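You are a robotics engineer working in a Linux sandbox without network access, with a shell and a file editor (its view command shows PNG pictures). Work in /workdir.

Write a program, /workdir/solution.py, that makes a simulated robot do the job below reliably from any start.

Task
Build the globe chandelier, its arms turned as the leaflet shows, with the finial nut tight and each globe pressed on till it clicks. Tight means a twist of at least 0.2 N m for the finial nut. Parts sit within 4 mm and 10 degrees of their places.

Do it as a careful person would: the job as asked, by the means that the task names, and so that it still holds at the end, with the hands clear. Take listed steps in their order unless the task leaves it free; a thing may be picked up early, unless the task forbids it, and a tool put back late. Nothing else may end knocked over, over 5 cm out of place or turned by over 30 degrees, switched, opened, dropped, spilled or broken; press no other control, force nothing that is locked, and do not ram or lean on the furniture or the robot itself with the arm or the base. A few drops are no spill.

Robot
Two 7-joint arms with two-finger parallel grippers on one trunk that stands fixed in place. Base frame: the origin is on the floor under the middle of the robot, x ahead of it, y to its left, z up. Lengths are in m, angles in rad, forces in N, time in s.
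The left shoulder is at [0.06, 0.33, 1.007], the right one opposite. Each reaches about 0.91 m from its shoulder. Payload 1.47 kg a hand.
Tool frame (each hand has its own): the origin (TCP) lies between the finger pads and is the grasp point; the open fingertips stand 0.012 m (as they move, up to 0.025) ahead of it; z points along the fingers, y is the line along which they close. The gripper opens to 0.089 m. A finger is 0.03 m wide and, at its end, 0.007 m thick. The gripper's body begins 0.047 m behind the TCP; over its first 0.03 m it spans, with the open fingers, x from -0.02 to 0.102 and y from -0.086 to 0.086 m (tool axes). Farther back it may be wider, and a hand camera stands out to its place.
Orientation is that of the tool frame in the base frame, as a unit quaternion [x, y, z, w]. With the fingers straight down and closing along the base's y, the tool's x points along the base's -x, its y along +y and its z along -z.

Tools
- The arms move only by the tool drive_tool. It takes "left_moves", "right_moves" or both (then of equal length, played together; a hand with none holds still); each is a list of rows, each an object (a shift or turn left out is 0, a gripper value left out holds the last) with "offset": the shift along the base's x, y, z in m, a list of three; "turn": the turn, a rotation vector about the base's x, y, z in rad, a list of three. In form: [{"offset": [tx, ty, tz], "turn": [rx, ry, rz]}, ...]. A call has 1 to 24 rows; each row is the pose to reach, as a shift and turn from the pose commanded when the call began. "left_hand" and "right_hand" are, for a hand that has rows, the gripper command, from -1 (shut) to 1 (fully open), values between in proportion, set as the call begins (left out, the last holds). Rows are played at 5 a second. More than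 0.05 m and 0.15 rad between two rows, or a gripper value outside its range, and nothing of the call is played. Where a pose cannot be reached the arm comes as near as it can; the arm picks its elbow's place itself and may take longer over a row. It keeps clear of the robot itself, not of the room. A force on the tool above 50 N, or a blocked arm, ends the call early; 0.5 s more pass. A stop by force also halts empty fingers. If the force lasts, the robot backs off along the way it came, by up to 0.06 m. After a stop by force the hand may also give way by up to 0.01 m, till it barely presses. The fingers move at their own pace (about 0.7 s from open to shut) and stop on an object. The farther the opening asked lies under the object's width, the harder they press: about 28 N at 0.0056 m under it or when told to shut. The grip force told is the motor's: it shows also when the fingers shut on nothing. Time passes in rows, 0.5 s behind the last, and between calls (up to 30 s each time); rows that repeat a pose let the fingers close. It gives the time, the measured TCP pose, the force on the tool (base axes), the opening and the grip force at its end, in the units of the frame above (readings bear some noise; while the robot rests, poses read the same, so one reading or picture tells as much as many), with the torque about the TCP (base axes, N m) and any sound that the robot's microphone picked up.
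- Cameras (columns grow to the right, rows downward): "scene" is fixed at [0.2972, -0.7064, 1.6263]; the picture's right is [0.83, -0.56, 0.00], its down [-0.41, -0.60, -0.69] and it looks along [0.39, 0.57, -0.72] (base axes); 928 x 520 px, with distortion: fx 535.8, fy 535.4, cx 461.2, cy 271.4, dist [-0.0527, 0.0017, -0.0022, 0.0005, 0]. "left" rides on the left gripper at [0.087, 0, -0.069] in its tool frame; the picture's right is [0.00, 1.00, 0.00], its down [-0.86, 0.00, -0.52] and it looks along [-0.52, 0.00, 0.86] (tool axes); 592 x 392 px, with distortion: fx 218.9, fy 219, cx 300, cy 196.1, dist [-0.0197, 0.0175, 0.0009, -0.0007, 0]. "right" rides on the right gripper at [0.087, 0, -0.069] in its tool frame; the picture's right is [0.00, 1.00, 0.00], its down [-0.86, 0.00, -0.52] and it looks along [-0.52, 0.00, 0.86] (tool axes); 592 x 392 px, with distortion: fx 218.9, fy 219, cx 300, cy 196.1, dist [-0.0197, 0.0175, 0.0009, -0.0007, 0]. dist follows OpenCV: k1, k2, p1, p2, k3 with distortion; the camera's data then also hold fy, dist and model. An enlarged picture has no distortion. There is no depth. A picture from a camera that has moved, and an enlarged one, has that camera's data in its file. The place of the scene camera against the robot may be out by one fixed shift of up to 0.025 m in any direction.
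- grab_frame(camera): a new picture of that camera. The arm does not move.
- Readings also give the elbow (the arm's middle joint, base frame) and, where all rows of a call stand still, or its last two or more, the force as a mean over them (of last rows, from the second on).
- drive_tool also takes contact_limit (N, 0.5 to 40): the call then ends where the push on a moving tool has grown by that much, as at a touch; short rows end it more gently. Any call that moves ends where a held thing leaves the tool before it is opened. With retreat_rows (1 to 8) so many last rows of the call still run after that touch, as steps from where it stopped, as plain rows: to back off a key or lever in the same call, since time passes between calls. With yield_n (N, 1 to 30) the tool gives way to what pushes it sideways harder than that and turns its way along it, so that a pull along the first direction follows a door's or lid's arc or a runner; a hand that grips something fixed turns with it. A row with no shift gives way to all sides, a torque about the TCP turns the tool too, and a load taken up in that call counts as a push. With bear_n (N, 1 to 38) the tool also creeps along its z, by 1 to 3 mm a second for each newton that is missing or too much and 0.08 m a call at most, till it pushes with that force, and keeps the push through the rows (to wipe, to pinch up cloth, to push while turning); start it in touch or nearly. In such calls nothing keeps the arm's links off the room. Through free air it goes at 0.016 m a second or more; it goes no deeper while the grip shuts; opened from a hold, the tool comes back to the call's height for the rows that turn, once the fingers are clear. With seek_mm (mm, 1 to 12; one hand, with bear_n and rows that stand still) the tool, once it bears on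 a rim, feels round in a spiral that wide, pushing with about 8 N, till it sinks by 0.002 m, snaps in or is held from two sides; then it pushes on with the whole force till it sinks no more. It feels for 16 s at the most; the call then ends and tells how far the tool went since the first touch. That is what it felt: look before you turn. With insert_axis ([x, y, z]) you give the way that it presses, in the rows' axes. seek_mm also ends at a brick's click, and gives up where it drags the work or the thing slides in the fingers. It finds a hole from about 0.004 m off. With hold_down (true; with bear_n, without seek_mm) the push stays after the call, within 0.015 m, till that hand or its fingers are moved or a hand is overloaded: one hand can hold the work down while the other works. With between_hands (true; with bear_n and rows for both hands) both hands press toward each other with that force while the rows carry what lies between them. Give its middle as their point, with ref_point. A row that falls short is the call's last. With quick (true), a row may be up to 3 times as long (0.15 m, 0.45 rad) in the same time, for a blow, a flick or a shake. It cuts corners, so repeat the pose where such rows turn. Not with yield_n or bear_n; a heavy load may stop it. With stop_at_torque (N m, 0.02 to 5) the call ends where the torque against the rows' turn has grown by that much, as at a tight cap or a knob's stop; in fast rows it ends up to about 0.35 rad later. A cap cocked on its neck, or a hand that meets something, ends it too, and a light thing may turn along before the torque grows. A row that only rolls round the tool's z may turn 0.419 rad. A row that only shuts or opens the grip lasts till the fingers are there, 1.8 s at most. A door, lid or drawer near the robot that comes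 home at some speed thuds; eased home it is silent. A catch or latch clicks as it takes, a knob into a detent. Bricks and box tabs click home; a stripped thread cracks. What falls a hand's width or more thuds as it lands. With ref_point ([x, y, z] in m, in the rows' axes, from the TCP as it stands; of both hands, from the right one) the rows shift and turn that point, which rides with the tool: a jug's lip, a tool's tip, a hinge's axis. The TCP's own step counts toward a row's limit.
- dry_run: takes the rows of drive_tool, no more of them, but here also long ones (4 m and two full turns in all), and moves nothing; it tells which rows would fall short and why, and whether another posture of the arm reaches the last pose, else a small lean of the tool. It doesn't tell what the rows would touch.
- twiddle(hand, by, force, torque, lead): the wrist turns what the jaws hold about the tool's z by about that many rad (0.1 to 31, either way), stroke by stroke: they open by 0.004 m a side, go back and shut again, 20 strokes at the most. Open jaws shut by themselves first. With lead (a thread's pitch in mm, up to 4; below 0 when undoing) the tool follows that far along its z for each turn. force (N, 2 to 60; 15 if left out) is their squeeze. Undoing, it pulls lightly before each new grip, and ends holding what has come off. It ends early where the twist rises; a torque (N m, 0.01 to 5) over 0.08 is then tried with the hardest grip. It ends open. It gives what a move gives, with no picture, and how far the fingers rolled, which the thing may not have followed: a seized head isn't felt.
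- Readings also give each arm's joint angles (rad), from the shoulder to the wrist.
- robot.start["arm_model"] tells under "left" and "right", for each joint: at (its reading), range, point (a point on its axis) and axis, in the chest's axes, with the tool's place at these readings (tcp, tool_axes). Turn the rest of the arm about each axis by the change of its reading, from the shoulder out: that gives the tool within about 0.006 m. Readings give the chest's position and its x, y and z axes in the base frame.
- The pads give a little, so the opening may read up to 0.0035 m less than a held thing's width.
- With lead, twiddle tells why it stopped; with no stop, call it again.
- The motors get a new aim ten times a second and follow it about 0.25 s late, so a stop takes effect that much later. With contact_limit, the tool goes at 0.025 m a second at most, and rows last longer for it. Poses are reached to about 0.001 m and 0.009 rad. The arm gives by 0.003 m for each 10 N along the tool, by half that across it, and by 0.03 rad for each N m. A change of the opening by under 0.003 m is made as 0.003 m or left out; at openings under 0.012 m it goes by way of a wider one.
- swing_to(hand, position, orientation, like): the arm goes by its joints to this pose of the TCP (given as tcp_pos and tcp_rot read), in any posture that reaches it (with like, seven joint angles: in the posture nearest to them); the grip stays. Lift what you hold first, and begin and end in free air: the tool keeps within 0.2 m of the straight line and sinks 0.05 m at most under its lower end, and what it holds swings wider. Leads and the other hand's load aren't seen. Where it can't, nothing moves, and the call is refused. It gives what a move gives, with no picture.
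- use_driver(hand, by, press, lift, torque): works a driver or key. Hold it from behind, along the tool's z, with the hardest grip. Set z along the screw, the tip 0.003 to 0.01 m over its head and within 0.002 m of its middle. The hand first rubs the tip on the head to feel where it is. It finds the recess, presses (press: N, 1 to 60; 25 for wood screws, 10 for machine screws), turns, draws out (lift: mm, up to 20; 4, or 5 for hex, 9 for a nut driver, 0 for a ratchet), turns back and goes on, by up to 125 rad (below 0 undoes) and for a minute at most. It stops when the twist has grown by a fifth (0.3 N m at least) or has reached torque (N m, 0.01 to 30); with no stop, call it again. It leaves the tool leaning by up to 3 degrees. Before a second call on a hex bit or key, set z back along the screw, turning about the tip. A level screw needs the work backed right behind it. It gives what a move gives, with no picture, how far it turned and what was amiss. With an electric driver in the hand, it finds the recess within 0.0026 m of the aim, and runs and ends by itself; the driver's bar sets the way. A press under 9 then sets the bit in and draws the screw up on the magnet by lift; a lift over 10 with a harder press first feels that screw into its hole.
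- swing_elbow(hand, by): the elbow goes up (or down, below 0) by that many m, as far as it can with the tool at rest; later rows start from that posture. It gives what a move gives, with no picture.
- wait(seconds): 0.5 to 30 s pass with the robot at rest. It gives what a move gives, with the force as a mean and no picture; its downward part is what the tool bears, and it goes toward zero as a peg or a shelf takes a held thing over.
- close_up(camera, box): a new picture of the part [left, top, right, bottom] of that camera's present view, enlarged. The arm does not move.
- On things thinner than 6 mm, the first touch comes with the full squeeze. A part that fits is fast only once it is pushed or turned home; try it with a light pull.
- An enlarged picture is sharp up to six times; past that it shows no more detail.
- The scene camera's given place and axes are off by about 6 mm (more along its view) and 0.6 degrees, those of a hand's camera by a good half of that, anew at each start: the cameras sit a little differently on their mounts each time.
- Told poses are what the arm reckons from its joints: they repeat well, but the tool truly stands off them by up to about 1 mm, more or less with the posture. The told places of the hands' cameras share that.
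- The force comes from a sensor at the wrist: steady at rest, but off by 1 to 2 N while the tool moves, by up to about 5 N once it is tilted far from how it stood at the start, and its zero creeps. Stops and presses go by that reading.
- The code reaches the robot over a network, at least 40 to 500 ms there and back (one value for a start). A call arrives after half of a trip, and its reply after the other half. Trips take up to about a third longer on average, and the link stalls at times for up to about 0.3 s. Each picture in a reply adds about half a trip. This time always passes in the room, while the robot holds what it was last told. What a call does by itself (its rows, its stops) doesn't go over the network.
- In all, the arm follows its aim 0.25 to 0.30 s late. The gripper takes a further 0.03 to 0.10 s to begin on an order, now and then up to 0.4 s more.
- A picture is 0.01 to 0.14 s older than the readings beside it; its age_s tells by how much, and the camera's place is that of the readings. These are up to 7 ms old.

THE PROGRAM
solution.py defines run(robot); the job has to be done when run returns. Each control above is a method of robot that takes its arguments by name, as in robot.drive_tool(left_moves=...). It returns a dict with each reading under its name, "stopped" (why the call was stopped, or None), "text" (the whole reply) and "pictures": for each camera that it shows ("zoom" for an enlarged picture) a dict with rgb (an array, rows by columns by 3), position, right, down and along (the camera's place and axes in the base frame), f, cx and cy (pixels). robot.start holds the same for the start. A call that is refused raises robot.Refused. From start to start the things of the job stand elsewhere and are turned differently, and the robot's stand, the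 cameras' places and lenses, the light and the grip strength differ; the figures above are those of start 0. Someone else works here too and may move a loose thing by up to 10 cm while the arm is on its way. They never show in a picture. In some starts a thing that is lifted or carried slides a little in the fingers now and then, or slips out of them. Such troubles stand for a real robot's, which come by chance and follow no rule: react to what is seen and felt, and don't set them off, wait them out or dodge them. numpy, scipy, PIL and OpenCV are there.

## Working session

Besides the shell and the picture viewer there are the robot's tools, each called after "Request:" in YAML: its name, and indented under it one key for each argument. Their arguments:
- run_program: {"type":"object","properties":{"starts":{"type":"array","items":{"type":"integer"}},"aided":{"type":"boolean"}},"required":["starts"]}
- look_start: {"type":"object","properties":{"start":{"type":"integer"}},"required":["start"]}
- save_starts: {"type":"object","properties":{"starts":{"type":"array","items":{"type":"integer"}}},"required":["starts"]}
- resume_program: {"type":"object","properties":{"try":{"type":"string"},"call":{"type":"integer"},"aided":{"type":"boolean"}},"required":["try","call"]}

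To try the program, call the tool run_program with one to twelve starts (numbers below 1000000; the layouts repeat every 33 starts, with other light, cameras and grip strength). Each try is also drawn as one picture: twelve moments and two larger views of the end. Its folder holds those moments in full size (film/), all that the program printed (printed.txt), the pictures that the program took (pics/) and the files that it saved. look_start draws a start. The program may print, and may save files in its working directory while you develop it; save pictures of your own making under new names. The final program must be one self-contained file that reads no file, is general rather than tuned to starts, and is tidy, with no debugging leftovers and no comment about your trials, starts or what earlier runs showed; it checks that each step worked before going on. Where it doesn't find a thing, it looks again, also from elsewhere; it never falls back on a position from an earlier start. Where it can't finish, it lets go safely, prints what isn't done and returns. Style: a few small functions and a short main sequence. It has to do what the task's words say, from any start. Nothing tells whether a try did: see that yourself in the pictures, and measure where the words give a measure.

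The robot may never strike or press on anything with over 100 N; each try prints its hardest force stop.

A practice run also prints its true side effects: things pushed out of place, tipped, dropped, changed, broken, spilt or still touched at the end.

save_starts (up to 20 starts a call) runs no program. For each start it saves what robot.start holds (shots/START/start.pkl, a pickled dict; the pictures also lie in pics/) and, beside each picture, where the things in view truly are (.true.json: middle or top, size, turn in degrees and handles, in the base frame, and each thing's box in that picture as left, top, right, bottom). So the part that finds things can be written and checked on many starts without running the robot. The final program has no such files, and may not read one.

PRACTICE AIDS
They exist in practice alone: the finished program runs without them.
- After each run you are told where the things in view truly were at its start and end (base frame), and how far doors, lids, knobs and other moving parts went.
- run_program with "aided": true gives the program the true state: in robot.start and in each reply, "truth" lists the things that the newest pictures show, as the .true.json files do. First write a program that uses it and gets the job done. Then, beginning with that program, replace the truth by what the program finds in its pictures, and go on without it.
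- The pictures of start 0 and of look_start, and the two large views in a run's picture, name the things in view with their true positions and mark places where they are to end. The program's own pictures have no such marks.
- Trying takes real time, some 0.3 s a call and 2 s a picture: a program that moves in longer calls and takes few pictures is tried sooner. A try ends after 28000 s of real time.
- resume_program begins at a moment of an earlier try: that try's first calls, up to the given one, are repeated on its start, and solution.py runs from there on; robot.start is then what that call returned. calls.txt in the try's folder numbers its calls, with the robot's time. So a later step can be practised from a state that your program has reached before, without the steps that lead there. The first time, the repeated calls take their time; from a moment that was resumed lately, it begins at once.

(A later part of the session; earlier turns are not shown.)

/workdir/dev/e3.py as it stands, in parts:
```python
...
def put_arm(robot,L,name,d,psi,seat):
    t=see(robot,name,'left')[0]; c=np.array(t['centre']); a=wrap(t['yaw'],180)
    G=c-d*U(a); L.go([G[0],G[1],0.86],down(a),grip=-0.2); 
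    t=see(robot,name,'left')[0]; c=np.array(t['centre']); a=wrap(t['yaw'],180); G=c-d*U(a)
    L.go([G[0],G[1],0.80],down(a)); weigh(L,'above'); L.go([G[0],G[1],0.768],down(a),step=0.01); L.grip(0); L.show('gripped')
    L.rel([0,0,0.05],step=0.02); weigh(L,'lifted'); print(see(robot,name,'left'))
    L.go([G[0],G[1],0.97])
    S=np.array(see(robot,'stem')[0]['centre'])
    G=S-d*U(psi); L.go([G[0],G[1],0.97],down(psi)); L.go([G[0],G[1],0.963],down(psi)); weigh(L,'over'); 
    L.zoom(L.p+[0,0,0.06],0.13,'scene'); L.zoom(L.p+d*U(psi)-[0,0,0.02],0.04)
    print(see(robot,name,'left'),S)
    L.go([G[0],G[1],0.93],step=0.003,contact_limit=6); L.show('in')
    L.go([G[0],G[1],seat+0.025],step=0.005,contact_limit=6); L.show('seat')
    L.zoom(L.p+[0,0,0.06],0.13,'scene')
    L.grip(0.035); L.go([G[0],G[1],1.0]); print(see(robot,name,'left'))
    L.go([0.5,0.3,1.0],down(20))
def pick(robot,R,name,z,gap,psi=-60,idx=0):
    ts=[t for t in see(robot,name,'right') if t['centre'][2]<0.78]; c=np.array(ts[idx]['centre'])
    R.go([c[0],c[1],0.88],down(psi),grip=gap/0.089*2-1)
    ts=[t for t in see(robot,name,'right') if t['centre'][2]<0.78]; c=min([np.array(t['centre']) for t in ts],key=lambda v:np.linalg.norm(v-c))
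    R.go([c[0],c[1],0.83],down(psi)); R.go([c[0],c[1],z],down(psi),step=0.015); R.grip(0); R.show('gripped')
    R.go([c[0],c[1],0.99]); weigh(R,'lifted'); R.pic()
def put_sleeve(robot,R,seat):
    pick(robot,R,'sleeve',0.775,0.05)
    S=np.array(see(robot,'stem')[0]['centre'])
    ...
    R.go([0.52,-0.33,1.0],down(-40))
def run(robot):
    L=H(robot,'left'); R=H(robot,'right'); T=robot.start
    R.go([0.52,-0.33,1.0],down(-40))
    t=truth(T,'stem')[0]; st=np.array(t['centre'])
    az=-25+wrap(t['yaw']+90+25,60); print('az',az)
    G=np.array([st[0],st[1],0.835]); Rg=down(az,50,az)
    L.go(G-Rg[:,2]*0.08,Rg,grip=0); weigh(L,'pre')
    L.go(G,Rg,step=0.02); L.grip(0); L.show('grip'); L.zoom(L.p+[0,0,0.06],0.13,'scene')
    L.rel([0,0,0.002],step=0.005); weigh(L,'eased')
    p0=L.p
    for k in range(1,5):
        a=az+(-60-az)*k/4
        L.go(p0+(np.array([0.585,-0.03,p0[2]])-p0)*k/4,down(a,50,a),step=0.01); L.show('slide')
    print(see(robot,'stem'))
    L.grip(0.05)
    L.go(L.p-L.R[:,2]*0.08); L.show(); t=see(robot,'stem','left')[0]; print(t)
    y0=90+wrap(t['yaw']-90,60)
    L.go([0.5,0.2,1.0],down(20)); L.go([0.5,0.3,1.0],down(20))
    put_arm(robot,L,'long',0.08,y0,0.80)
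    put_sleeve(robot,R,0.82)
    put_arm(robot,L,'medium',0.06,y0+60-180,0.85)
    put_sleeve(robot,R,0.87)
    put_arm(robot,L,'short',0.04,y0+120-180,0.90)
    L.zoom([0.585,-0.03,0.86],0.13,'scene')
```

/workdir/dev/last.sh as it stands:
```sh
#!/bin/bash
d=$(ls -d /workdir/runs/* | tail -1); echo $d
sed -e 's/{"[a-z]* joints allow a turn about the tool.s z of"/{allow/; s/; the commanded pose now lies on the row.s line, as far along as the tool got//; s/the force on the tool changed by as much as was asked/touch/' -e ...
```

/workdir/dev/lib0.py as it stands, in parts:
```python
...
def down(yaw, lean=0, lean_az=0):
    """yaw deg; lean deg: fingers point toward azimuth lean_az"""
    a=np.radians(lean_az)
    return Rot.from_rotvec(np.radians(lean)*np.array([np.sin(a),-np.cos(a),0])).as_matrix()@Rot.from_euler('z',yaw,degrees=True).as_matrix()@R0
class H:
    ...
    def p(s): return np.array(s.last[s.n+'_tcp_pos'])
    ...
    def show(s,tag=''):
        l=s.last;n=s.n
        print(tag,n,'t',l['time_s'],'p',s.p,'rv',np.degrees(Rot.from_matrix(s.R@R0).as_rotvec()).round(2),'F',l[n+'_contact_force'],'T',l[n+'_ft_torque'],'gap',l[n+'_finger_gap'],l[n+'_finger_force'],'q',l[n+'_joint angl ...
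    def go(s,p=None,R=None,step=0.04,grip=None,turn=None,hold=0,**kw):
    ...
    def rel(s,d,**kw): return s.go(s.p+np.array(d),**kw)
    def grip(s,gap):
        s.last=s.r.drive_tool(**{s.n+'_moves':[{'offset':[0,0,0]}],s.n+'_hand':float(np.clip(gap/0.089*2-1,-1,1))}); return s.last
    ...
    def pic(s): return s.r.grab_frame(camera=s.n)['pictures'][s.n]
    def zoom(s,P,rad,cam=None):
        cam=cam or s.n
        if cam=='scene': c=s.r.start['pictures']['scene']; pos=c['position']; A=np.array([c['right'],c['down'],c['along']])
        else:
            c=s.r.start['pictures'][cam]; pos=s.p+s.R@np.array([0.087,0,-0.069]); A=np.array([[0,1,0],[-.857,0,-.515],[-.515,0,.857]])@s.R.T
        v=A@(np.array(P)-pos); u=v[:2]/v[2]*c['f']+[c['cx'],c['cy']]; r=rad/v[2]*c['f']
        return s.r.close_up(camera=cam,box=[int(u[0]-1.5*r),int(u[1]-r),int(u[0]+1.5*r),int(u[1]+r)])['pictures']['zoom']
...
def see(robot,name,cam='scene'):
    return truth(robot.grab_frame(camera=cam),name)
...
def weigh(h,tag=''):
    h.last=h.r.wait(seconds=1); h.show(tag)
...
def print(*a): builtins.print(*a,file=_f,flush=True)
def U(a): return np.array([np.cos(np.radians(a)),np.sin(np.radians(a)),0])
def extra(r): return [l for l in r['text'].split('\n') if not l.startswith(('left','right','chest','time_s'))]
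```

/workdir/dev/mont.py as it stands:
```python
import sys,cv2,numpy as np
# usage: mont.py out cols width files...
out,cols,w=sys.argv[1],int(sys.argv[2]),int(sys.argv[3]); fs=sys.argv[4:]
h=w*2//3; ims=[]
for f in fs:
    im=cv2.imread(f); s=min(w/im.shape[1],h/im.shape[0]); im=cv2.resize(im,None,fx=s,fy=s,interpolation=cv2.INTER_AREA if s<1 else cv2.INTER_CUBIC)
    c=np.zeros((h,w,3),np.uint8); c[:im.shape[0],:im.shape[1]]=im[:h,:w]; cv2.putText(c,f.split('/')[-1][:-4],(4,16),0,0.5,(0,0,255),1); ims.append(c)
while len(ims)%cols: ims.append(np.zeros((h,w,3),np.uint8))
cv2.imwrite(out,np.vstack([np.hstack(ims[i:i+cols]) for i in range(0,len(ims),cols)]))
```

View /workdir/runs/006_start0/film.png

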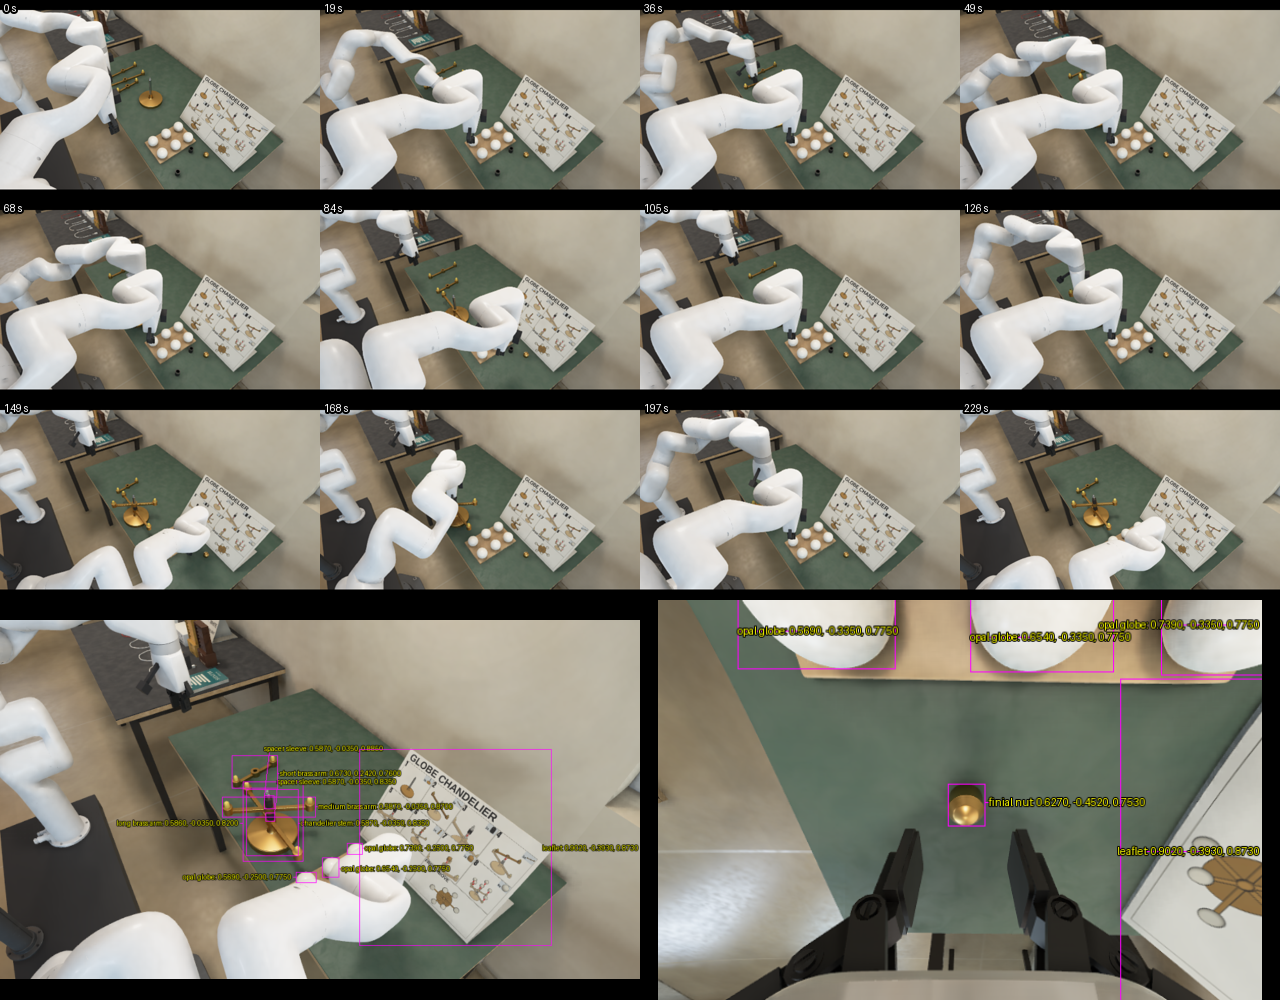

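```bash
cd /workdir
sed -i 's/^def run(robot):/def stack(robot):/; s/^    L.zoom(\[0.585,-0.03,0.86\],0.13,.scene.)/    return L,R/' dev/e3.py
sed -i "s/L.zoom(L.p+\[0,0,0.06\],0.13,'scene');*//; s/; L.zoom(L.p+d\*U(psi)-\[0,0,0.02\],0.04)//" dev/e3.py
python3 - <<'E'
s=open('/workdir/dev/e3.py').read()
s=s.replace("     L.zoom(L.p+d*U(psi)-[0,0,0.02],0.04)\n","").replace("L.show('grip'); \n","L.show('grip')\n")
open('/workdir/dev/e3.py','w').write(s)
E
cat > dev/e4.py <<'E'
def run(robot):
    L,R=stack(robot)
    print('=====')
    S=np.array(see(robot,'stem','right')[0]['centre'])
    c=np.array(see(robot,'nut','right')[0]['centre']); c[2]=0.773
    Rg=down(-30,20,-30)
    R.go(c+[0,0,0.1]-0.02*U(-30),Rg,grip=0.2); R.go(c-0.006*U(-30),Rg,step=0.015); R.grip(0); R.show('nut')
    R.rel([0,0,0.03]); R.go([0.62,-0.45,R.p[2]],Rg); R.rel([0,0,-0.032],step=0.005,contact_limit=3); R.show(); R.grip(0.05); R.rel([0,0,0.06])
    c=np.array(see(robot,'nut','right')[0]['centre']); print(c)
    R.go([c[0],c[1],0.82],down(-90)); R.pic(); R.zoom(c,0.03); R.go([c[0],c[1],0.769],down(-90),step=0.015); R.grip(0); R.show('nut')
    R.go([c[0],c[1],1.0]); weigh(R); R.zoom(R.p-[0,0,0.015],0.03)
    R.go([S[0],S[1],1.0],down(-90)); R.go([S[0],S[1],0.968],down(-90)); R.show(); R.zoom([S[0],S[1],0.935],0.03); print(see(robot,'nut','right'))
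    R.rel([0,0,-0.02],step=0.002,contact_limit=4); R.show('touch'); print(extra(R.last)); R.zoom([S[0],S[1],0.935],0.03); print(see(robot,'nut','right'))
    for k in range(5):
        R.last=robot.twiddle(hand='right',by=12,force=15,torque=0.35,lead=1.5); R.show('tw'); print(extra(R.last)); print(see(robot,'nut','right')); R.zoom([S[0],S[1],0.935],0.03)
    print(see(robot,'stem','right'))
    R.rel([0,0,0.06])
    for i,(r,a,z) in enumerate([(0.15,-90,0.822),(0.115,-30,0.872),(0.08,210,0.922)]):
        R.go([0.6,-0.3,1.02],down(-60))
        pick(robot,R,'globe',0.788,0.075,-90)
        P=S+r*U(a); R.go([P[0],P[1],1.02],down(-60)); R.go([P[0],P[1],z+0.07],down(-60)); R.zoom([P[0],P[1],z+0.03],0.045)
        R.rel([0,0,-0.035],step=0.003,contact_limit=3); R.show('touch'); print(extra(R.last)); print([g for g in see(robot,'globe','right') if g['centre'][2]>0.8])
        for k in range(14):
            R.rel([0,0,-0.0015]); R.show('push'); print(extra(R.last))
            if R.last['right_contact_force'][2]>32: break
        print([g for g in see(robot,'globe','right') if g['centre'][2]>0.8],see(robot,'stem','right'))
        R.rel([0,0,0.004]); R.grip(0.08); R.go([P[0],P[1],1.02]); print([g for g in see(robot,'globe','right') if g['centre'][2]>0.8])
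    R.go([0.6,-0.3,1.02],down(-60)); R.pic()
E
cat dev/lib0.py dev/e3.py dev/e4.py > solution.py; python3 -m py_compile solution.py
```

```text
(no output)
```

Request:
run_program:
  starts: [0]
  aided: true

```text
start 0: the program ran to its end; ended at 604 s after 273 calls; force stops 0; side effects: none; picture: runs/007_start0/film.png
truly, at the start (base frame, m): chandelier stem middle [0.739, 0.041, 0.835], turned -73.0 degrees; long brass arm middle [0.69, 0.315, 0.76], turned -2.0 degrees; spacer sleeve middle [0.576, -0.455, 0.755], turned -101.0 degrees; medium brass arm middle [0.728, 0.425, 0.76], turned 7.0 degrees; spacer sleeve middle [0.71, -0.396, 0.755], turned -92.0 degrees; short brass arm middle [0.673, 0.242, 0.76], turned 8.0 degrees; opal globe middle [0.569, -0.25, 0.775], turned -90.0 degrees; opal globe middle [0.654, -0.25, 0.775], turned -90.0 degrees; opal globe middle [0.739, -0.25, 0.775], turned -90.0 degrees; opal globe middle [0.569, -0.335, 0.775], turned -90.0 degrees; opal globe middle [0.654, -0.335, 0.775], turned -90.0 degrees; opal globe middle [0.739, -0.335, 0.775], turned -90.0 degrees; finial nut middle [0.758, -0.461, 0.753], turned -103.0 degrees
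truly, at the end (base frame, m): chandelier stem middle [0.587, -0.035, 0.835], turned -91.0 degrees; long brass arm middle [0.789, 0.3, 0.76], turned -2.0 degrees; spacer sleeve middle [0.586, -0.035, 0.815], turned -84.0 degrees; medium brass arm middle [0.587, -0.035, 0.85], turned -32.0 degrees; spacer sleeve middle [0.587, -0.035, 0.865], turned -67.0 degrees; short brass arm middle [0.587, -0.035, 0.9], turned 30.0 degrees; opal globe middle [0.688, 0.258, 0.766], turned -150.0 degrees; opal globe middle [0.654, -0.25, 0.775], turned -90.0 degrees; opal globe middle [0.739, -0.25, 0.775], turned -90.0 degrees; opal globe middle [0.569, -0.335, 0.775], turned -90.0 degrees; opal globe middle [0.654, -0.335, 0.775], turned -90.0 degrees; opal globe middle [0.739, -0.335, 0.775], turned -90.0 degrees; finial nut middle [0.587, -0.035, 0.933], turned -104.0 degrees; leaflet middle [0.902, -0.393, 0.873], turned -90.0 degrees
```

```bash
cd /workdir; dev/last.sh 420 | sed -n '/=====/,$p' | sed 's/ q \[[^]]*, \([^],]*\)\]/ q7 \1/; s/{allow[^}]*}//; s/ rv [^]]*\]//; s/ right t [0-9.]*//' | grep -v '^\[\]$'; ls $(ls -d runs/* | tail -1)/pics | grep png | tail -40| tr '\n' ' '
```

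```text
=====
nut p [ 0.7531 -0.4585  0.7726] F [-0.6, 0.2, 0.4] T [-0.03, -0.04, -0.01] gap 0.0269 28.1 q7 -2.15 stop None 
 p [ 0.6218 -0.449   0.7726] F [0.2, 0.2, 0.1] T [-0.07, -0.02, -0.04] gap 0.0269 27.5 q7 -1.92 stop stopped in row 7 (right hand): touch 
[ 0.627 -0.45   0.753]
nut p [ 0.6267 -0.4501  0.769 ] F [0.3, 0.4, 0.3] T [0.0, 0.08, -0.02] gap 0.0269 28.0 q7 -1.337 stop None 
 p [ 0.627  -0.45    0.9992] F [0.1, 0.1, -0.4] T [-0.02, 0.05, 0.0] gap 0.0269 28.6 q7 -1.496 stop None {}
 p [ 0.5864 -0.035   0.9685] F [0.4, 0.0, -0.5] T [0.0, 0.08, -0.01] gap 0.0269 27.5 q7 -0.71 stop None 
[{'finial nut', [0.585, -0.036, 0.952], 'yaw': -104.0, 'tilt': 0, 'foot_top_z': [0.939, 0.965]}]
touch p [ 0.5874 -0.0346  0.9563] F [2.6, 2.7, -0.1] T [-0.01, 0.03, 0.0] gap 0.0269 27.9 q7 -0.703 stop stopped in row 9 (right hand): touch 
["stopped in row 9 (right hand): touch"]
[{'finial nut', [0.587, -0.035, 0.94], 'yaw': -104.0, 'tilt': 0, 'foot_top_z': [0.927, 0.953]}]
tw p [ 0.5879 -0.0365  0.954 ] F [0.2, 0.7, 0.5] T [-0.1, 0.09, -0.02] gap 0.041 0.1 q7 1.925 stop None {'fingers rolled': 12.008, 'strokes': 5}
['fingers rolled: 12.008', 'strokes: 5']
[{'finial nut', [0.586, -0.035, 0.938], 'yaw': -73.0, 'tilt': 0, 'foot_top_z': [0.925, 0.951]}]
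tw p [ 0.5876 -0.0358  0.9531] F [0.0, 0.6, 0.4] T [-0.08, 0.03, 0.01] gap 0.041 0.1 q7 1.407 stop None {'fingers rolled': 12.008, 'strokes': 5}
['fingers rolled: 12.008', 'strokes: 5']
[{'finial nut', [0.586, -0.035, 0.936], 'yaw': -41.0, 'tilt': 0, 'foot_top_z': [0.923, 0.949]}]
tw p [ 0.5871 -0.0355  0.9508] F [0.3, 0.6, 0.2] T [-0.11, 0.08, 0.01] gap 0.041 0.0 q7 0.873 stop None {'fingers rolled': 12.008, 'strokes': 5}
['fingers rolled: 12.008', 'strokes: 5']
[{'finial nut', [0.587, -0.035, 0.933], 'yaw': -8.0, 'tilt': 0, 'foot_top_z': [0.92, 0.946]}]
tw p [ 0.5878 -0.0351  0.9504] F [-0.2, 0.6, -0.1] T [-0.12, 0.0, 0.01] gap 0.0406 0.0 q7 0.18 stop the twist at the wrist rose to the torque asked for {'fingers rolled': 2.67, 'strokes': 5}
['fingers rolled: 2.67', 'strokes: 5', 'stopped: the twist at the wrist rose to the torque asked for']
[{'finial nut', [0.587, -0.035, 0.933], 'yaw': -104.0, 'tilt': 0, 'foot_top_z': [0.92, 0.946]}]
tw p [ 0.588  -0.0354  0.9509] F [0.1, 1.1, -0.3] T [-0.18, 0.03, 0.01] gap 0.0413 0.0 q7 -0.002 stop the twist at the wrist rose to the torque asked for {'fingers rolled': 3.857, 'strokes': 6}
['fingers rolled: 3.857', 'strokes: 6', 'stopped: the twist at the wrist rose to the torque asked for']
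[{'finial nut', [0.587, -0.035, 0.933], 'yaw': -104.0, 'tilt': 0, 'foot_top_z': [0.92, 0.946]}]
[{'chandelier stem', [0.587, -0.035, 0.835], 'yaw': -91.0, 'tilt': 0, 'foot_top_z': [0.74, 0.93]}]
gripped p [ 0.57   -0.2506  0.7885] F [0.0, 0.8, -0.1] T [-0.13, 0.01, 0.0] gap 0.053 27.8 q7 -0.653 stop None 
lifted p [ 0.5685 -0.2497  0.9898] F [0.1, 0.9, -0.6] T [-0.14, 0.03, 0.02] gap 0.053 28.0 q7 -0.752 stop None {}
touch p [ 0.5869 -0.184   0.8565] F [0.0, 1.0, -0.4] T [-0.16, 0.02, 0.0] gap 0.053 28.0 q7 -1.117 stop None 
[{'opal globe', [0.587, -0.184, 0.844], 'yaw': -60.0, 'tilt': 0, 'foot_top_z': [0.818, 0.869]}]
push p [ 0.5868 -0.1844  0.8554] F [-0.2, 0.9, -0.4] T [-0.14, -0.01, 0.01] gap 0.053 28.0 q7 -1.117 stop None 
push p [ 0.587  -0.1844  0.854 ] F [0.0, 0.6, -0.5] T [-0.1, 0.02, 0.0] gap 0.053 28.2 q7 -1.117 stop None 
push p [ 0.5869 -0.1845  0.8527] F [-0.4, 0.8, -0.3] T [-0.13, -0.02, 0.02] gap 0.053 27.3 q7 -1.117 stop None 
push p [ 0.5867 -0.1845  0.8509] F [-0.1, 0.8, -0.3] T [-0.14, 0.02, 0.01] gap 0.053 28.2 q7 -1.117 stop None 
push p [ 0.5869 -0.1845  0.8496] F [-0.4, 1.1, -0.6] T [-0.18, -0.02, 0.01] gap 0.053 27.9 q7 -1.115 stop None 
push p [ 0.5869 -0.1846  0.8483] F [-0.7, 1.1, -0.3] T [-0.17, -0.06, 0.01] gap 0.053 27.9 q7 -1.115 stop None 
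push p [ 0.5869 -0.1846  0.8469] F [-0.3, 0.9, -0.6] T [-0.14, 0.0, 0.02] gap 0.053 27.7 q7 -1.115 stop None 
push p [ 0.5868 -0.1847  0.8441] F [-0.5, 0.8, -0.7] T [-0.14, -0.07, 0.01] gap 0.053 27.7 q7 -1.114 stop None 
push p [ 0.5871 -0.1845  0.8431] F [-0.4, 0.9, -0.5] T [-0.15, -0.04, 0.02] gap 0.053 27.9 q7 -1.114 stop None 
push p [ 0.5869 -0.1846  0.8418] F [-0.3, 1.1, -0.5] T [-0.17, -0.04, 0.02] gap 0.053 27.6 q7 -1.114 stop None 
push p [ 0.5869 -0.1845  0.8407] F [-0.4, 1.1, -0.4] T [-0.17, -0.05, 0.0] gap 0.053 28.3 q7 -1.112 stop None 
push p [ 0.5869 -0.1845  0.8384] F [-0.1, 1.0, -0.8] T [-0.16, 0.0, 0.0] gap 0.053 27.9 q7 -1.112 stop None 
push p [ 0.5868 -0.1846  0.837 ] F [-0.1, 0.8, -0.3] T [-0.14, 0.02, 0.01] gap 0.053 27.7 q7 -1.11 stop None 
push p [ 0.5867 -0.1845  0.8358] F [-0.3, 0.9, -0.3] T [-0.15, -0.02, 0.02] gap 0.053 27.5 q7 -1.11 stop None 
[{'opal globe', [0.587, -0.184, 0.823], 'yaw': -60.0, 'tilt': 0, 'foot_top_z': [0.797, 0.848]}] [{'chandelier stem', [0.587, -0.035, 0.835], 'yaw': -91.0, 'tilt': 0, 'foot_top_z': [0.74, 0.93]}]
gripped p [ 0.6948 -0.1836  0.799 ] F [-0.2, 2.0, 14.9] T [0.37, 0.11, -0.04] gap 0.048 27.5 q7 -0.815 stop None 
lifted p [ 0.6921 -0.188   0.8961] F [-0.4, 1.4, -0.1] T [-0.22, -0.03, 0.01] gap 0.0 20.6 q7 -0.855 stop None {}
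touch p [ 0.6871 -0.0925  0.9068] F [0.1, 0.6, 0.2] T [-0.1, 0.03, 0.01] gap 0.0 20.4 q7 -1.286 stop None 
push p [ 0.6866 -0.093   0.9054] F [-0.4, 0.9, 0.0] T [-0.13, -0.02, 0.0] gap 0.0 21.4 q7 -1.283 stop None 
push p [ 0.6865 -0.0933  0.904 ] F [-0.3, 0.9, -0.2] T [-0.14, -0.02, 0.01] gap 0.0 20.8 q7 -1.281 stop None 
push p [ 0.6865 -0.093   0.9019] F [-0.1, 1.0, -0.3] T [-0.14, 0.0, 0.0] gap 0.0 20.6 q7 -1.281 stop None 
push p [ 0.6866 -0.0928  0.9012] F [-0.1, 0.9, -0.5] T [-0.13, 0.0, 0.01] gap 0.0 21.1 q7 -1.279 stop None 
push p [ 0.6868 -0.0928  0.8989] F [-0.3, 0.6, -0.1] T [-0.09, -0.03, 0.0] gap 0.0 21.1 q7 -1.279 stop None 
push p [ 0.6867 -0.093   0.8978] F [-0.3, 0.9, 0.0] T [-0.14, -0.03, 0.01] gap 0.0 21.1 q7 -1.278 stop None 
push p [ 0.6866 -0.093   0.8968] F [-0.1, 0.9, 0.1] T [-0.14, 0.0, 0.0] gap 0.0 20.5 q7 -1.278 stop None 
push p [ 0.6866 -0.0929  0.8948] F [0.1, 0.9, 0.3] T [-0.14, 0.0, 0.01] gap 0.0 20.6 q7 -1.276 stop None 
push p [ 0.6868 -0.0928  0.8938] F [0.2, 0.9, 0.9] T [-0.17, -0.01, 0.01] gap 0.0 21.3 q7 -1.276 stop None 
push p [ 0.687  -0.0926  0.8931] F [0.6, 0.9, 2.4] T [-0.17, -0.04, 0.03] gap 0.0 20.7 q7 -1.276 stop None 
push p [ 0.6872 -0.0924  0.8928] F [0.6, 0.8, 2.9] T [-0.15, -0.03, 0.03] gap 0.0 20.8 q7 -1.276 stop None 
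push p [ 0.6874 -0.0927  0.8918] F [1.7, 1.4, 4.8] T [-0.12, -0.03, 0.01] gap 0.0 20.4 q7 -1.274 stop None 
push p [ 0.6877 -0.0922  0.8915] F [1.2, 1.2, 6.5] T [-0.14, 0.01, 0.0] gap 0.0 20.5 q7 -1.274 stop None 
push p [ 0.6878 -0.0923  0.8914] F [1.3, 1.1, 7.7] T [-0.15, 0.02, 0.02] gap 0.0 21.4 q7 -1.274 stop None 
[] [{'chandelier stem', [0.586, -0.035, 0.835], 'yaw': -91.0, 'tilt': 0, 'foot_top_z': [0.74, 0.93]}]
gripped p [ 0.6414 -0.146   0.7875] F [0.1, 0.6, 0.0] T [-0.09, 0.04, 0.0] gap 0.0519 27.6 q7 -0.637 stop None 
lifted p [ 0.6413 -0.1444  0.9898] F [-0.3, 0.9, -0.4] T [-0.14, -0.03, 0.03] gap 0.0488 27.4 q7 -0.737 stop None {}
touch p [ 0.5186 -0.0743  0.9746] F [-0.1, 0.8, 0.1] T [-0.13, 0.0, 0.01] gap 0.0488 27.9 q7 -0.894 stop stopped in row 9 (right hand): touch 
["stopped in row 9 (right hand): touch"]
[{'opal globe', [0.52, -0.074, 0.945], 'yaw': 68.0, 'tilt': 112, 'foot_top_z': [0.904, 0.985]}]
push p [ 0.5187 -0.0743  0.9743] F [0.0, 0.6, 1.4] T [-0.13, -0.02, 0.01] gap 0.0488 27.6 q7 -0.894 stop None 
push p [ 0.5185 -0.0743  0.974 ] F [-0.1, 0.3, 3.5] T [-0.15, 0.0, 0.02] gap 0.0488 27.3 q7 -0.894 stop None 
push p [ 0.5183 -0.0742  0.9737] F [0.6, 0.9, 6.2] T [-0.16, -0.07, 0.01] gap 0.0488 27.5 q7 -0.892 stop None 
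push p [ 0.5187 -0.0741  0.9736] F [-1.7, -0.2, 8.6] T [-0.2, 0.04, 0.01] gap 0.0488 27.4 q7 -0.895 stop None 
push p [ 0.5188 -0.0743  0.9732] F [-0.9, 0.5, 9.7] T [-0.1, 0.02, 0.02] gap 0.0488 28.0 q7 -0.895 stop None 
push p [ 0.5187 -0.0742  0.9729] F [-0.4, -0.3, 12.8] T [-0.2, -0.01, 0.01] gap 0.0488 28.3 q7 -0.894 stop None 
push p [ 0.5187 -0.0741  0.9728] F [-1.5, -0.5, 14.7] T [-0.24, 0.05, 0.01] gap 0.0488 27.6 q7 -0.895 stop None 
push p [ 0.5186 -0.0739  0.9727] F [-1.6, -0.9, 16.5] T [-0.24, 0.11, 0.01] gap 0.0488 27.3 q7 -0.895 stop None 
push p [ 0.5188 -0.0738  0.9727] F [-2.1, -1.7, 19.7] T [-0.3, 0.11, 0.01] gap 0.0488 28.0 q7 -0.895 stop None 
push p [ 0.5189 -0.0735  0.9725] F [-2.2, -1.9, 21.3] T [-0.29, 0.11, 0.01] gap 0.0488 27.8 q7 -0.895 stop None 
push p [ 0.519  -0.0733  0.9723] F [-2.0, -2.0, 22.8] T [-0.33, 0.11, 0.01] gap 0.0488 27.8 q7 -0.895 stop None 
push p [ 0.5189 -0.0733  0.9721] F [-1.7, -1.7, 25.7] T [-0.3, 0.08, 0.01] gap 0.0488 28.3 q7 -0.894 stop None 
push p [ 0.519  -0.0732  0.972 ] F [-1.6, -1.7, 27.2] T [-0.33, 0.08, 0.01] gap 0.0488 27.4 q7 -0.894 stop None 
push p [ 0.519  -0.073   0.9719] F [-1.7, -1.9, 28.9] T [-0.35, 0.1, 0.01] gap 0.0488 27.7 q7 -0.894 stop None 
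[{'opal globe', [0.52, -0.072, 0.942], 'yaw': 68.0, 'tilt': 112, 'foot_top_z': [0.902, 0.982]}] [{'chandelier stem', [0.587, -0.035, 0.835], 'yaw': -91.0, 'tilt': 0, 'foot_top_z': [0.74, 0.93]}]
172_zoom.png 173_right.png 175_zoom.png 176_right.png 179_right.png 180_zoom.png 183_right.png 184_zoom.png 187_right.png 188_zoom.png 191_right.png 192_zoom.png 195_right.png 196_zoom.png 197_right.png 200_right.png 202_right.png 208_right.png 211_zoom.png 214_right.png 229_right.png 230_right.png 234_right.png 236_right.png 239_right.png 245_right.png 248_zoom.png 250_right.png 266_right.png 267_right.png 271_right.png 273_right.png 275_right.png 281_right.png 285_zoom.png 287_right.png 302_right.png 303_right.png 307_right.png 309_right.png 
```

```bash
cd /workdir; ls . dev runs; dev/last.sh 200 | sed -n '10,22p'; cd runs/007_start0/pics; python3 ../../../dev/mont.py /tmp/a.png 3 500 172_zoom.png 175_zoom.png 180_zoom.png 196_zoom.png 208_right.png 211_zoom.png
```

```text
.:
__pycache__
dev
pics
runs
shots
solution.py
start0

dev:
e1.py
e2.py
e3.py
e4.py
last.sh
lib0.py
mont.py
vis.py

runs:
002_start0
003_start0
004_start0
005_start0
006_start0
007_start0
[{'chandelier stem', [0.585, -0.033, 0.842], 'yaw': -90.0, 'tilt': 1, 'foot_top_z': [0.744, 0.939]}]
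 left t 25.8 p [0.5532 0.0224 0.8906] rv [-26.1  -45.4  -56.29] F [-0.1, 1.7, 0.3] T [-0.16, 0.04, -0.1] gap 0.0495 0.2 q [-0.726, 0.785, 1.08, 2.18, -1.403, -0.051, -2.772] stop None {allow: [0.349, 
{'chandelier stem', [0.587, -0.035, 0.835], 'yaw': -90.0, 'tilt': 0, 'foot_top_z': [0.74, 0.93]}
above left t 37.3 p [0.6094 0.3182 0.7994] rv [ 0.11  0.   -1.95] F [-0.4, -0.2, 0.3] T [0.04, -0.06, 0.02] gap 0.0355 0.0 q [-0.888, 0.864, 1.096, 1.841, -0.906, 1.038, -2.587] stop None {}
gripped left t 40.3 p [0.6105 0.3174 0.7679] rv [-0.34  0.23 -1.95] F [0.2, -0.4, 0.7] T [0.06, 0.02, 0.02] gap 0.0 22.6 q [-0.853, 0.915, 1.038, 1.834, -0.944, 0.991, -2.573] stop None {allow: [0.524
lifted left t 43.7 p [0.6099 0.3173 0.8185] rv [-0.46  0.   -1.95] F [-0.2, -0.3, 0.3] T [0.05, -0.04, 0.01] gap 0.0 22.8 q [-0.913, 0.846, 1.138, 1.833, -0.878, 1.072, -2.604] stop None {}
[{'long brass arm', [0.789, 0.3, 0.76], 'yaw': -2.0, 'tilt': 0, 'foot_top_z': [0.74, 0.781]}]
over left t 52.9 p [ 0.5875 -0.1147  0.9644] rv [ 0.    0.25 90.16] F [-0.1, -0.5, 0.5] T [0.07, -0.01, 0.0] gap 0.0 22.9 q [0.538, 1.073, 0.679, 0.48, -0.585, 1.679, -0.737] stop None {}
[{'long brass arm', [0.789, 0.3, 0.76], 'yaw': -2.0, 'tilt': 0, 'foot_top_z': [0.74, 0.781]}] [ 0.587 -0.035  0.835]
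in left t 56.8 p [ 0.5873 -0.1148  0.929 ] rv [ 0.25  0.25 90.16] F [-0.1, -0.1, 0.0] T [0.03, 0.0, 0.01] gap 0.0 23.1 q [0.435, 1.012, 0.702, 0.745, -0.576, 1.525, -0.681] stop None {allow: [2.443, -
seat left t 61.9 p [ 0.5868 -0.1148  0.826 ] rv [ 0.25  0.25 90.16] F [-0.1, -0.3, 0.7] T [0.06, -0.01, 0.01] gap 0.0 22.7 q [0.365, 1.052, 0.67, 1.0, -0.599, 1.264, -0.625] stop None {allow: [2.443, 
[{'long brass arm', [0.789, 0.3, 0.76], 'yaw': -2.0, 'tilt': 0, 'foot_top_z': [0.74, 0.781]}]
gripped right t 77.8 p [ 0.5757 -0.4564  0.7759] rv [  0.    -0.12 -60.1 ] F [0.3, 0.1, 0.0] T [-0.01, 0.05, -0.02] gap 0.0238 27.6 q [2.112, -0.7, -2.274, 1.95, -0.726, 0.836, -1.854] stop None {allo
```

View /tmp/a.png

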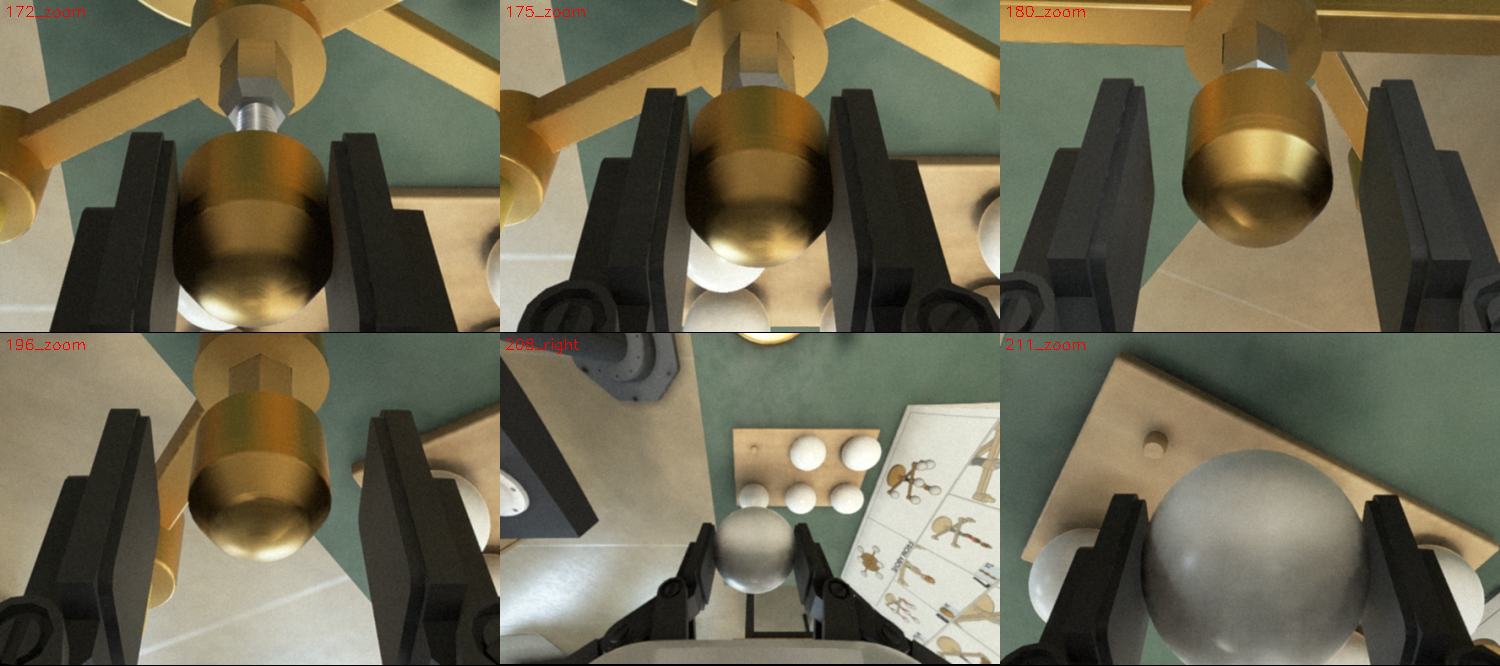

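```bash
cd /workdir
python3 - <<'E'
s=open('/workdir/dev/e3.py').read()
s=s.replace("""L.grip(0); L.show('gripped')
""","""L.grip(0); L.show('gripped')
    if L.last['left_finger_gap']<0.008:
        L.grip(0.035); L.rel([0,0,0.1]); return put_arm(robot,L,name,d,psi,seat)
""").replace("""R.grip(0); R.show('gripped')
""","""R.grip(0); R.show('gripped')
    if R.last['right_finger_gap']<0.008:
        R.grip(gap); R.rel([0,0,0.1]); return pick(robot,R,name,z,gap,psi,idx)
""")
open('/workdir/dev/e3.py','w').write(s)
s=open('/workdir/dev/e4.py').read()
s=s.replace("for k in range(5):","for k in range(3):").replace("by=12,force=15,torque=0.35,lead=1.5); R.show('tw'); print(extra(R.last)); print(see(robot,'nut','right')); R.zoom([S[0],S[1],0.935],0.03)","by=31,force=15,torque=0.35,lead=1.25); R.show('tw'); print(see(robot,'nut','right'))\n        if R.last['stopped']: break")
s=s.replace("""        for k in range(14):
            R.rel([0,0,-0.0015]); R.show('push'); print(extra(R.last))
            if R.last['right_contact_force'][2]>32: break
""","""        out=[]
        for k in range(25):
            R.rel([0,0,-0.001]); out.append((round(R.p[2],4),R.last['right_contact_force'][2],*extra(R.last)))
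            if R.last['right_contact_force'][2]>32: break
        print(out)
""")
open('/workdir/dev/e4.py','w').write(s)
E
cat dev/lib0.py dev/e3.py dev/e4.py > solution.py; python3 -m py_compile solution.py
```

```text
(no output)
```

Request:
run_program:
  starts: [0]
  aided: true

```text
start 0: the program ran to its end; ended at 602 s after 306 calls; force stops 0; side effects: none; picture: runs/008_start0/film.png
truly, at the start (base frame, m): chandelier stem middle [0.739, 0.041, 0.835], turned -73.0 degrees; long brass arm middle [0.69, 0.315, 0.76], turned -2.0 degrees; spacer sleeve middle [0.576, -0.455, 0.755], turned -101.0 degrees; medium brass arm middle [0.728, 0.425, 0.76], turned 7.0 degrees; spacer sleeve middle [0.71, -0.396, 0.755], turned -92.0 degrees; short brass arm middle [0.673, 0.242, 0.76], turned 8.0 degrees; opal globe middle [0.569, -0.25, 0.775], turned -90.0 degrees; opal globe middle [0.654, -0.25, 0.775], turned -90.0 degrees; opal globe middle [0.739, -0.25, 0.775], turned -90.0 degrees; opal globe middle [0.569, -0.335, 0.775], turned -90.0 degrees; opal globe middle [0.654, -0.335, 0.775], turned -90.0 degrees; opal globe middle [0.739, -0.335, 0.775], turned -90.0 degrees; finial nut middle [0.758, -0.461, 0.753], turned -103.0 degrees
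truly, at the end (base frame, m): chandelier stem middle [0.589, -0.04, 0.835], turned -91.0 degrees; long brass arm middle [0.589, -0.04, 0.821], turned 90.0 degrees; spacer sleeve middle [0.589, -0.04, 0.835], turned -72.0 degrees; medium brass arm middle [0.732, 0.342, 0.76], turned 12.0 degrees; spacer sleeve middle [0.59, -0.04, 0.865], turned -60.0 degrees; short brass arm middle [0.589, -0.04, 0.901], turned 29.0 degrees; opal globe middle [0.589, -0.19, 0.85], turned -67.0 degrees; opal globe middle [0.519, -0.08, 0.928], turned -30.0 degrees; opal globe middle [0.739, -0.25, 0.775], turned -90.0 degrees; opal globe middle [0.569, -0.335, 0.775], turned -90.0 degrees; opal globe middle [0.654, -0.335, 0.775], turned -90.0 degrees; opal globe middle [0.739, -0.335, 0.775], turned -90.0 degrees; finial nut middle [0.589, -0.04, 0.933], turned -104.0 degrees; leaflet middle [0.902, -0.393, 0.873], turned -90.0 degrees
```

```bash
cd /workdir; dev/last.sh 700 | sed -n '/=====/,$p' | sed 's/ q \[[^]]*, \([^],]*\)\]/ q7 \1/; s/{allow[^}]*}//; s/ rv [^]]*\]//; s/ right t [0-9.]*//; s/np.float64//g' | grep -v '^\[\]$' | tail -n +9
```

```text
touch p [ 0.5899 -0.0395  0.9571] F [1.4, 0.9, 0.4] T [-0.04, 0.05, 0.0] gap 0.0269 27.9 q7 -0.735 stop stopped in row 8 (right hand): touch 
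["stopped in row 8 (right hand): touch"]
[{'finial nut', [0.589, -0.04, 0.94], 'yaw': -104.0, 'tilt': 0, 'foot_top_z': [0.927, 0.953]}]
tw p [ 0.5901 -0.0411  0.9547] F [0.1, 0.6, -0.2] T [-0.09, 0.05, 0.02] gap 0.041 0.1 q7 2.784 stop None {'fingers rolled': 19.199, 'strokes': 7}
[{'finial nut', [0.589, -0.04, 0.937], 'yaw': -125.0, 'tilt': 0, 'foot_top_z': [0.924, 0.95]}]
tw p [ 0.5901 -0.0412  0.9525] F [0.1, 0.6, 0.1] T [-0.1, 0.04, 0.01] gap 0.041 0.1 q7 2.791 stop None {'fingers rolled': 15.708, 'strokes': 6}
[{'finial nut', [0.589, -0.04, 0.933], 'yaw': 54.0, 'tilt': 0, 'foot_top_z': [0.92, 0.946]}]
tw p [ 0.5901 -0.0423  0.9523] F [-0.1, 0.8, 0.3] T [-0.12, 0.03, 0.01] gap 0.0402 0.0 q7 -0.991 stop the twist at the wrist rose to the torque asked for {'fingers rolled': 4.067, 'strokes': 5}
[{'finial nut', [0.589, -0.04, 0.933], 'yaw': -104.0, 'tilt': 0, 'foot_top_z': [0.92, 0.946]}]
[{'chandelier stem', [0.589, -0.04, 0.835], 'yaw': -91.0, 'tilt': 0, 'foot_top_z': [0.74, 0.93]}]
gripped p [ 0.5695 -0.25    0.7878] F [0.1, 0.6, 0.1] T [-0.09, 0.02, -0.01] gap 0.053 27.7 q7 -0.661 stop None 
lifted p [ 0.5682 -0.2499  0.9901] F [0.1, 0.7, -0.1] T [-0.11, 0.02, 0.01] gap 0.0526 27.2 q7 -0.766 stop None {}
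touch p [ 0.5889 -0.1894  0.8747] F [0.1, 0.7, 0.6] T [-0.12, 0.03, 0.02] gap 0.0526 27.7 q7 -1.143 stop stopped in row 9 (right hand): touch 
["stopped in row 9 (right hand): touch"]
[{'opal globe', [0.589, -0.189, 0.863], 'yaw': -66.0, 'tilt': 0, 'foot_top_z': [0.838, 0.888]}]
[((0.8743), 1.5), ((0.8741), 2.3), ((0.8737), 3.8), ((0.8731), 5.3), ((0.8729), 5.8), ((0.8726), 6.9), ((0.8724), 8.3), ((0.8723), 9.0), ((0.872), 10.2), ((0.8715), 11.8), ((0.8713), 13.3), ((0.8712), 13.2), ((0.8708), 14.9), ((0.8704), 16.4), ((0.8697), 17.0), ((0.8688), 17.5), ((0.8685), 17.6), ((0.8674), 16.5), ((0.8574), 2.6), ((0.8569), 4.1), ((0.8566), 5.5), ((0.8562), 7.1), ((0.8561), 7.5), ((0.8559), 8.8), ((0.8556), 10.4)]
[{'opal globe', [0.59, -0.19, 0.847], 'yaw': -66.0, 'tilt': 8, 'foot_top_z': [0.818, 0.877]}] [{'chandelier stem', [0.589, -0.04, 0.835], 'yaw': -91.0, 'tilt': 0, 'foot_top_z': [0.74, 0.93]}]
[{'opal globe', [0.589, -0.191, 0.85], 'yaw': -66.0, 'tilt': 0, 'foot_top_z': [0.824, 0.875]}]
gripped p [ 0.6546 -0.2503  0.7886] F [-0.3, 0.9, 0.2] T [-0.14, -0.04, 0.01] gap 0.053 27.6 q7 -0.808 stop None 
lifted p [ 0.6539 -0.2503  0.9897] F [-0.4, 1.2, -0.4] T [-0.18, -0.05, 0.01] gap 0.053 27.5 q7 -0.911 stop None {}
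touch p [ 0.6884 -0.0981  0.9073] F [-0.3, 0.5, -0.6] T [-0.08, -0.02, 0.01] gap 0.053 27.6 q7 -1.302 stop None 
[{'opal globe', [0.589, -0.191, 0.85], 'yaw': -66.0, 'tilt': 0, 'foot_top_z': [0.824, 0.875]}, {'opal globe', [0.688, -0.098, 0.894], 'yaw': -60.0, 'tilt': 0, 'foot_top_z': [0.869, 0.919]}]
[((0.9064), -0.4), ((0.9051), -0.5), ((0.9039), -0.7), ((0.904), -0.6), ((0.9032), -1.0), ((0.9013), -0.6), ((0.9001), -0.5), ((0.8989), -0.6), ((0.8983), -0.6), ((0.8979), -0.2), ((0.8966), -0.5), ((0.8951), -0.4), ((0.894), -0.2), ((0.893), -0.3), ((0.8926), -0.7), ((0.8915), -0.5), ((0.8901), -0.1), ((0.889), -0.1), ((0.8878), -0.1), ((0.8878), -0.2), ((0.8867), -0.3), ((0.8853), -0.3), ((0.8841), -0.5), ((0.8829), -0.5), ((0.8827), -0.5)]
[{'opal globe', [0.589, -0.191, 0.85], 'yaw': -66.0, 'tilt': 0, 'foot_top_z': [0.824, 0.875]}, {'opal globe', [0.689, -0.097, 0.869], 'yaw': -60.0, 'tilt': 0, 'foot_top_z': [0.844, 0.895]}] [{'chandelier stem', [0.589, -0.04, 0.835], 'yaw': -91.0, 'tilt': 0, 'foot_top_z': [0.74, 0.93]}]
[{'opal globe', [0.589, -0.191, 0.85], 'yaw': -66.0, 'tilt': 0, 'foot_top_z': [0.824, 0.875]}]
gripped p [ 0.6945 -0.0945  0.7882] F [-0.2, 0.9, -0.3] T [-0.15, 0.01, 0.0] gap 0.053 28.2 q7 -0.737 stop None 
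lifted p [ 0.6942 -0.0951  0.9668] F [-0.1, 1.1, -0.7] T [-0.16, 0.02, 0.01] gap 0.053 28.6 q7 -0.869 stop None {}
touch p [ 0.5198 -0.0803  0.9571] F [0.0, 0.7, -0.3] T [-0.1, 0.0, 0.01] gap 0.053 28.0 q7 -0.881 stop None 
[{'opal globe', [0.589, -0.191, 0.85], 'yaw': -66.0, 'tilt': 0, 'foot_top_z': [0.824, 0.875]}, {'opal globe', [0.52, -0.081, 0.934], 'yaw': -30.0, 'tilt': 1, 'foot_top_z': [0.909, 0.96]}]
[((0.956), -0.6), ((0.9549), -0.4), ((0.9548), -0.5), ((0.9537), -0.5), ((0.9532), 0.8), ((0.9529), 1.9), ((0.9523), 3.3), ((0.9521), 5.3), ((0.952), 4.9), ((0.9514), 6.2), ((0.9511), 7.9), ((0.9509), 9.7), ((0.9508), 9.6), ((0.9502), 11.7), ((0.9499), 13.0), ((0.9498), 13.4), ((0.9496), 15.0, 'heard: snap'), ((0.9495), 16.5), ((0.9494), 18.4), ((0.9493), 19.9), ((0.9492), 21.7), ((0.9491), 23.0), ((0.9491), 23.3), ((0.9488), 24.8), ((0.9488), 26
[{'opal globe', [0.589, -0.19, 0.851], 'yaw': -67.0, 'tilt': 0, 'foot_top_z': [0.825, 0.876]}, {'opal globe', [0.519, -0.079, 0.926], 'yaw': -30.0, 'tilt': 0, 'foot_top_z': [0.901, 0.952]}] [{'chandelier stem', [0.589, -0.04, 0.835], 'yaw': -91.0, 'tilt': 0, 'foot_top_z': [0.74, 0.93]}]
[{'opal globe', [0.589, -0.19, 0.85], 'yaw': -67.0, 'tilt': 0, 'foot_top_z': [0.825, 0.876]}, {'opal globe', [0.519, -0.08, 0.928], 'yaw': -30.0, 'tilt': 1, 'foot_top_z': [0.901, 0.954]}]
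```

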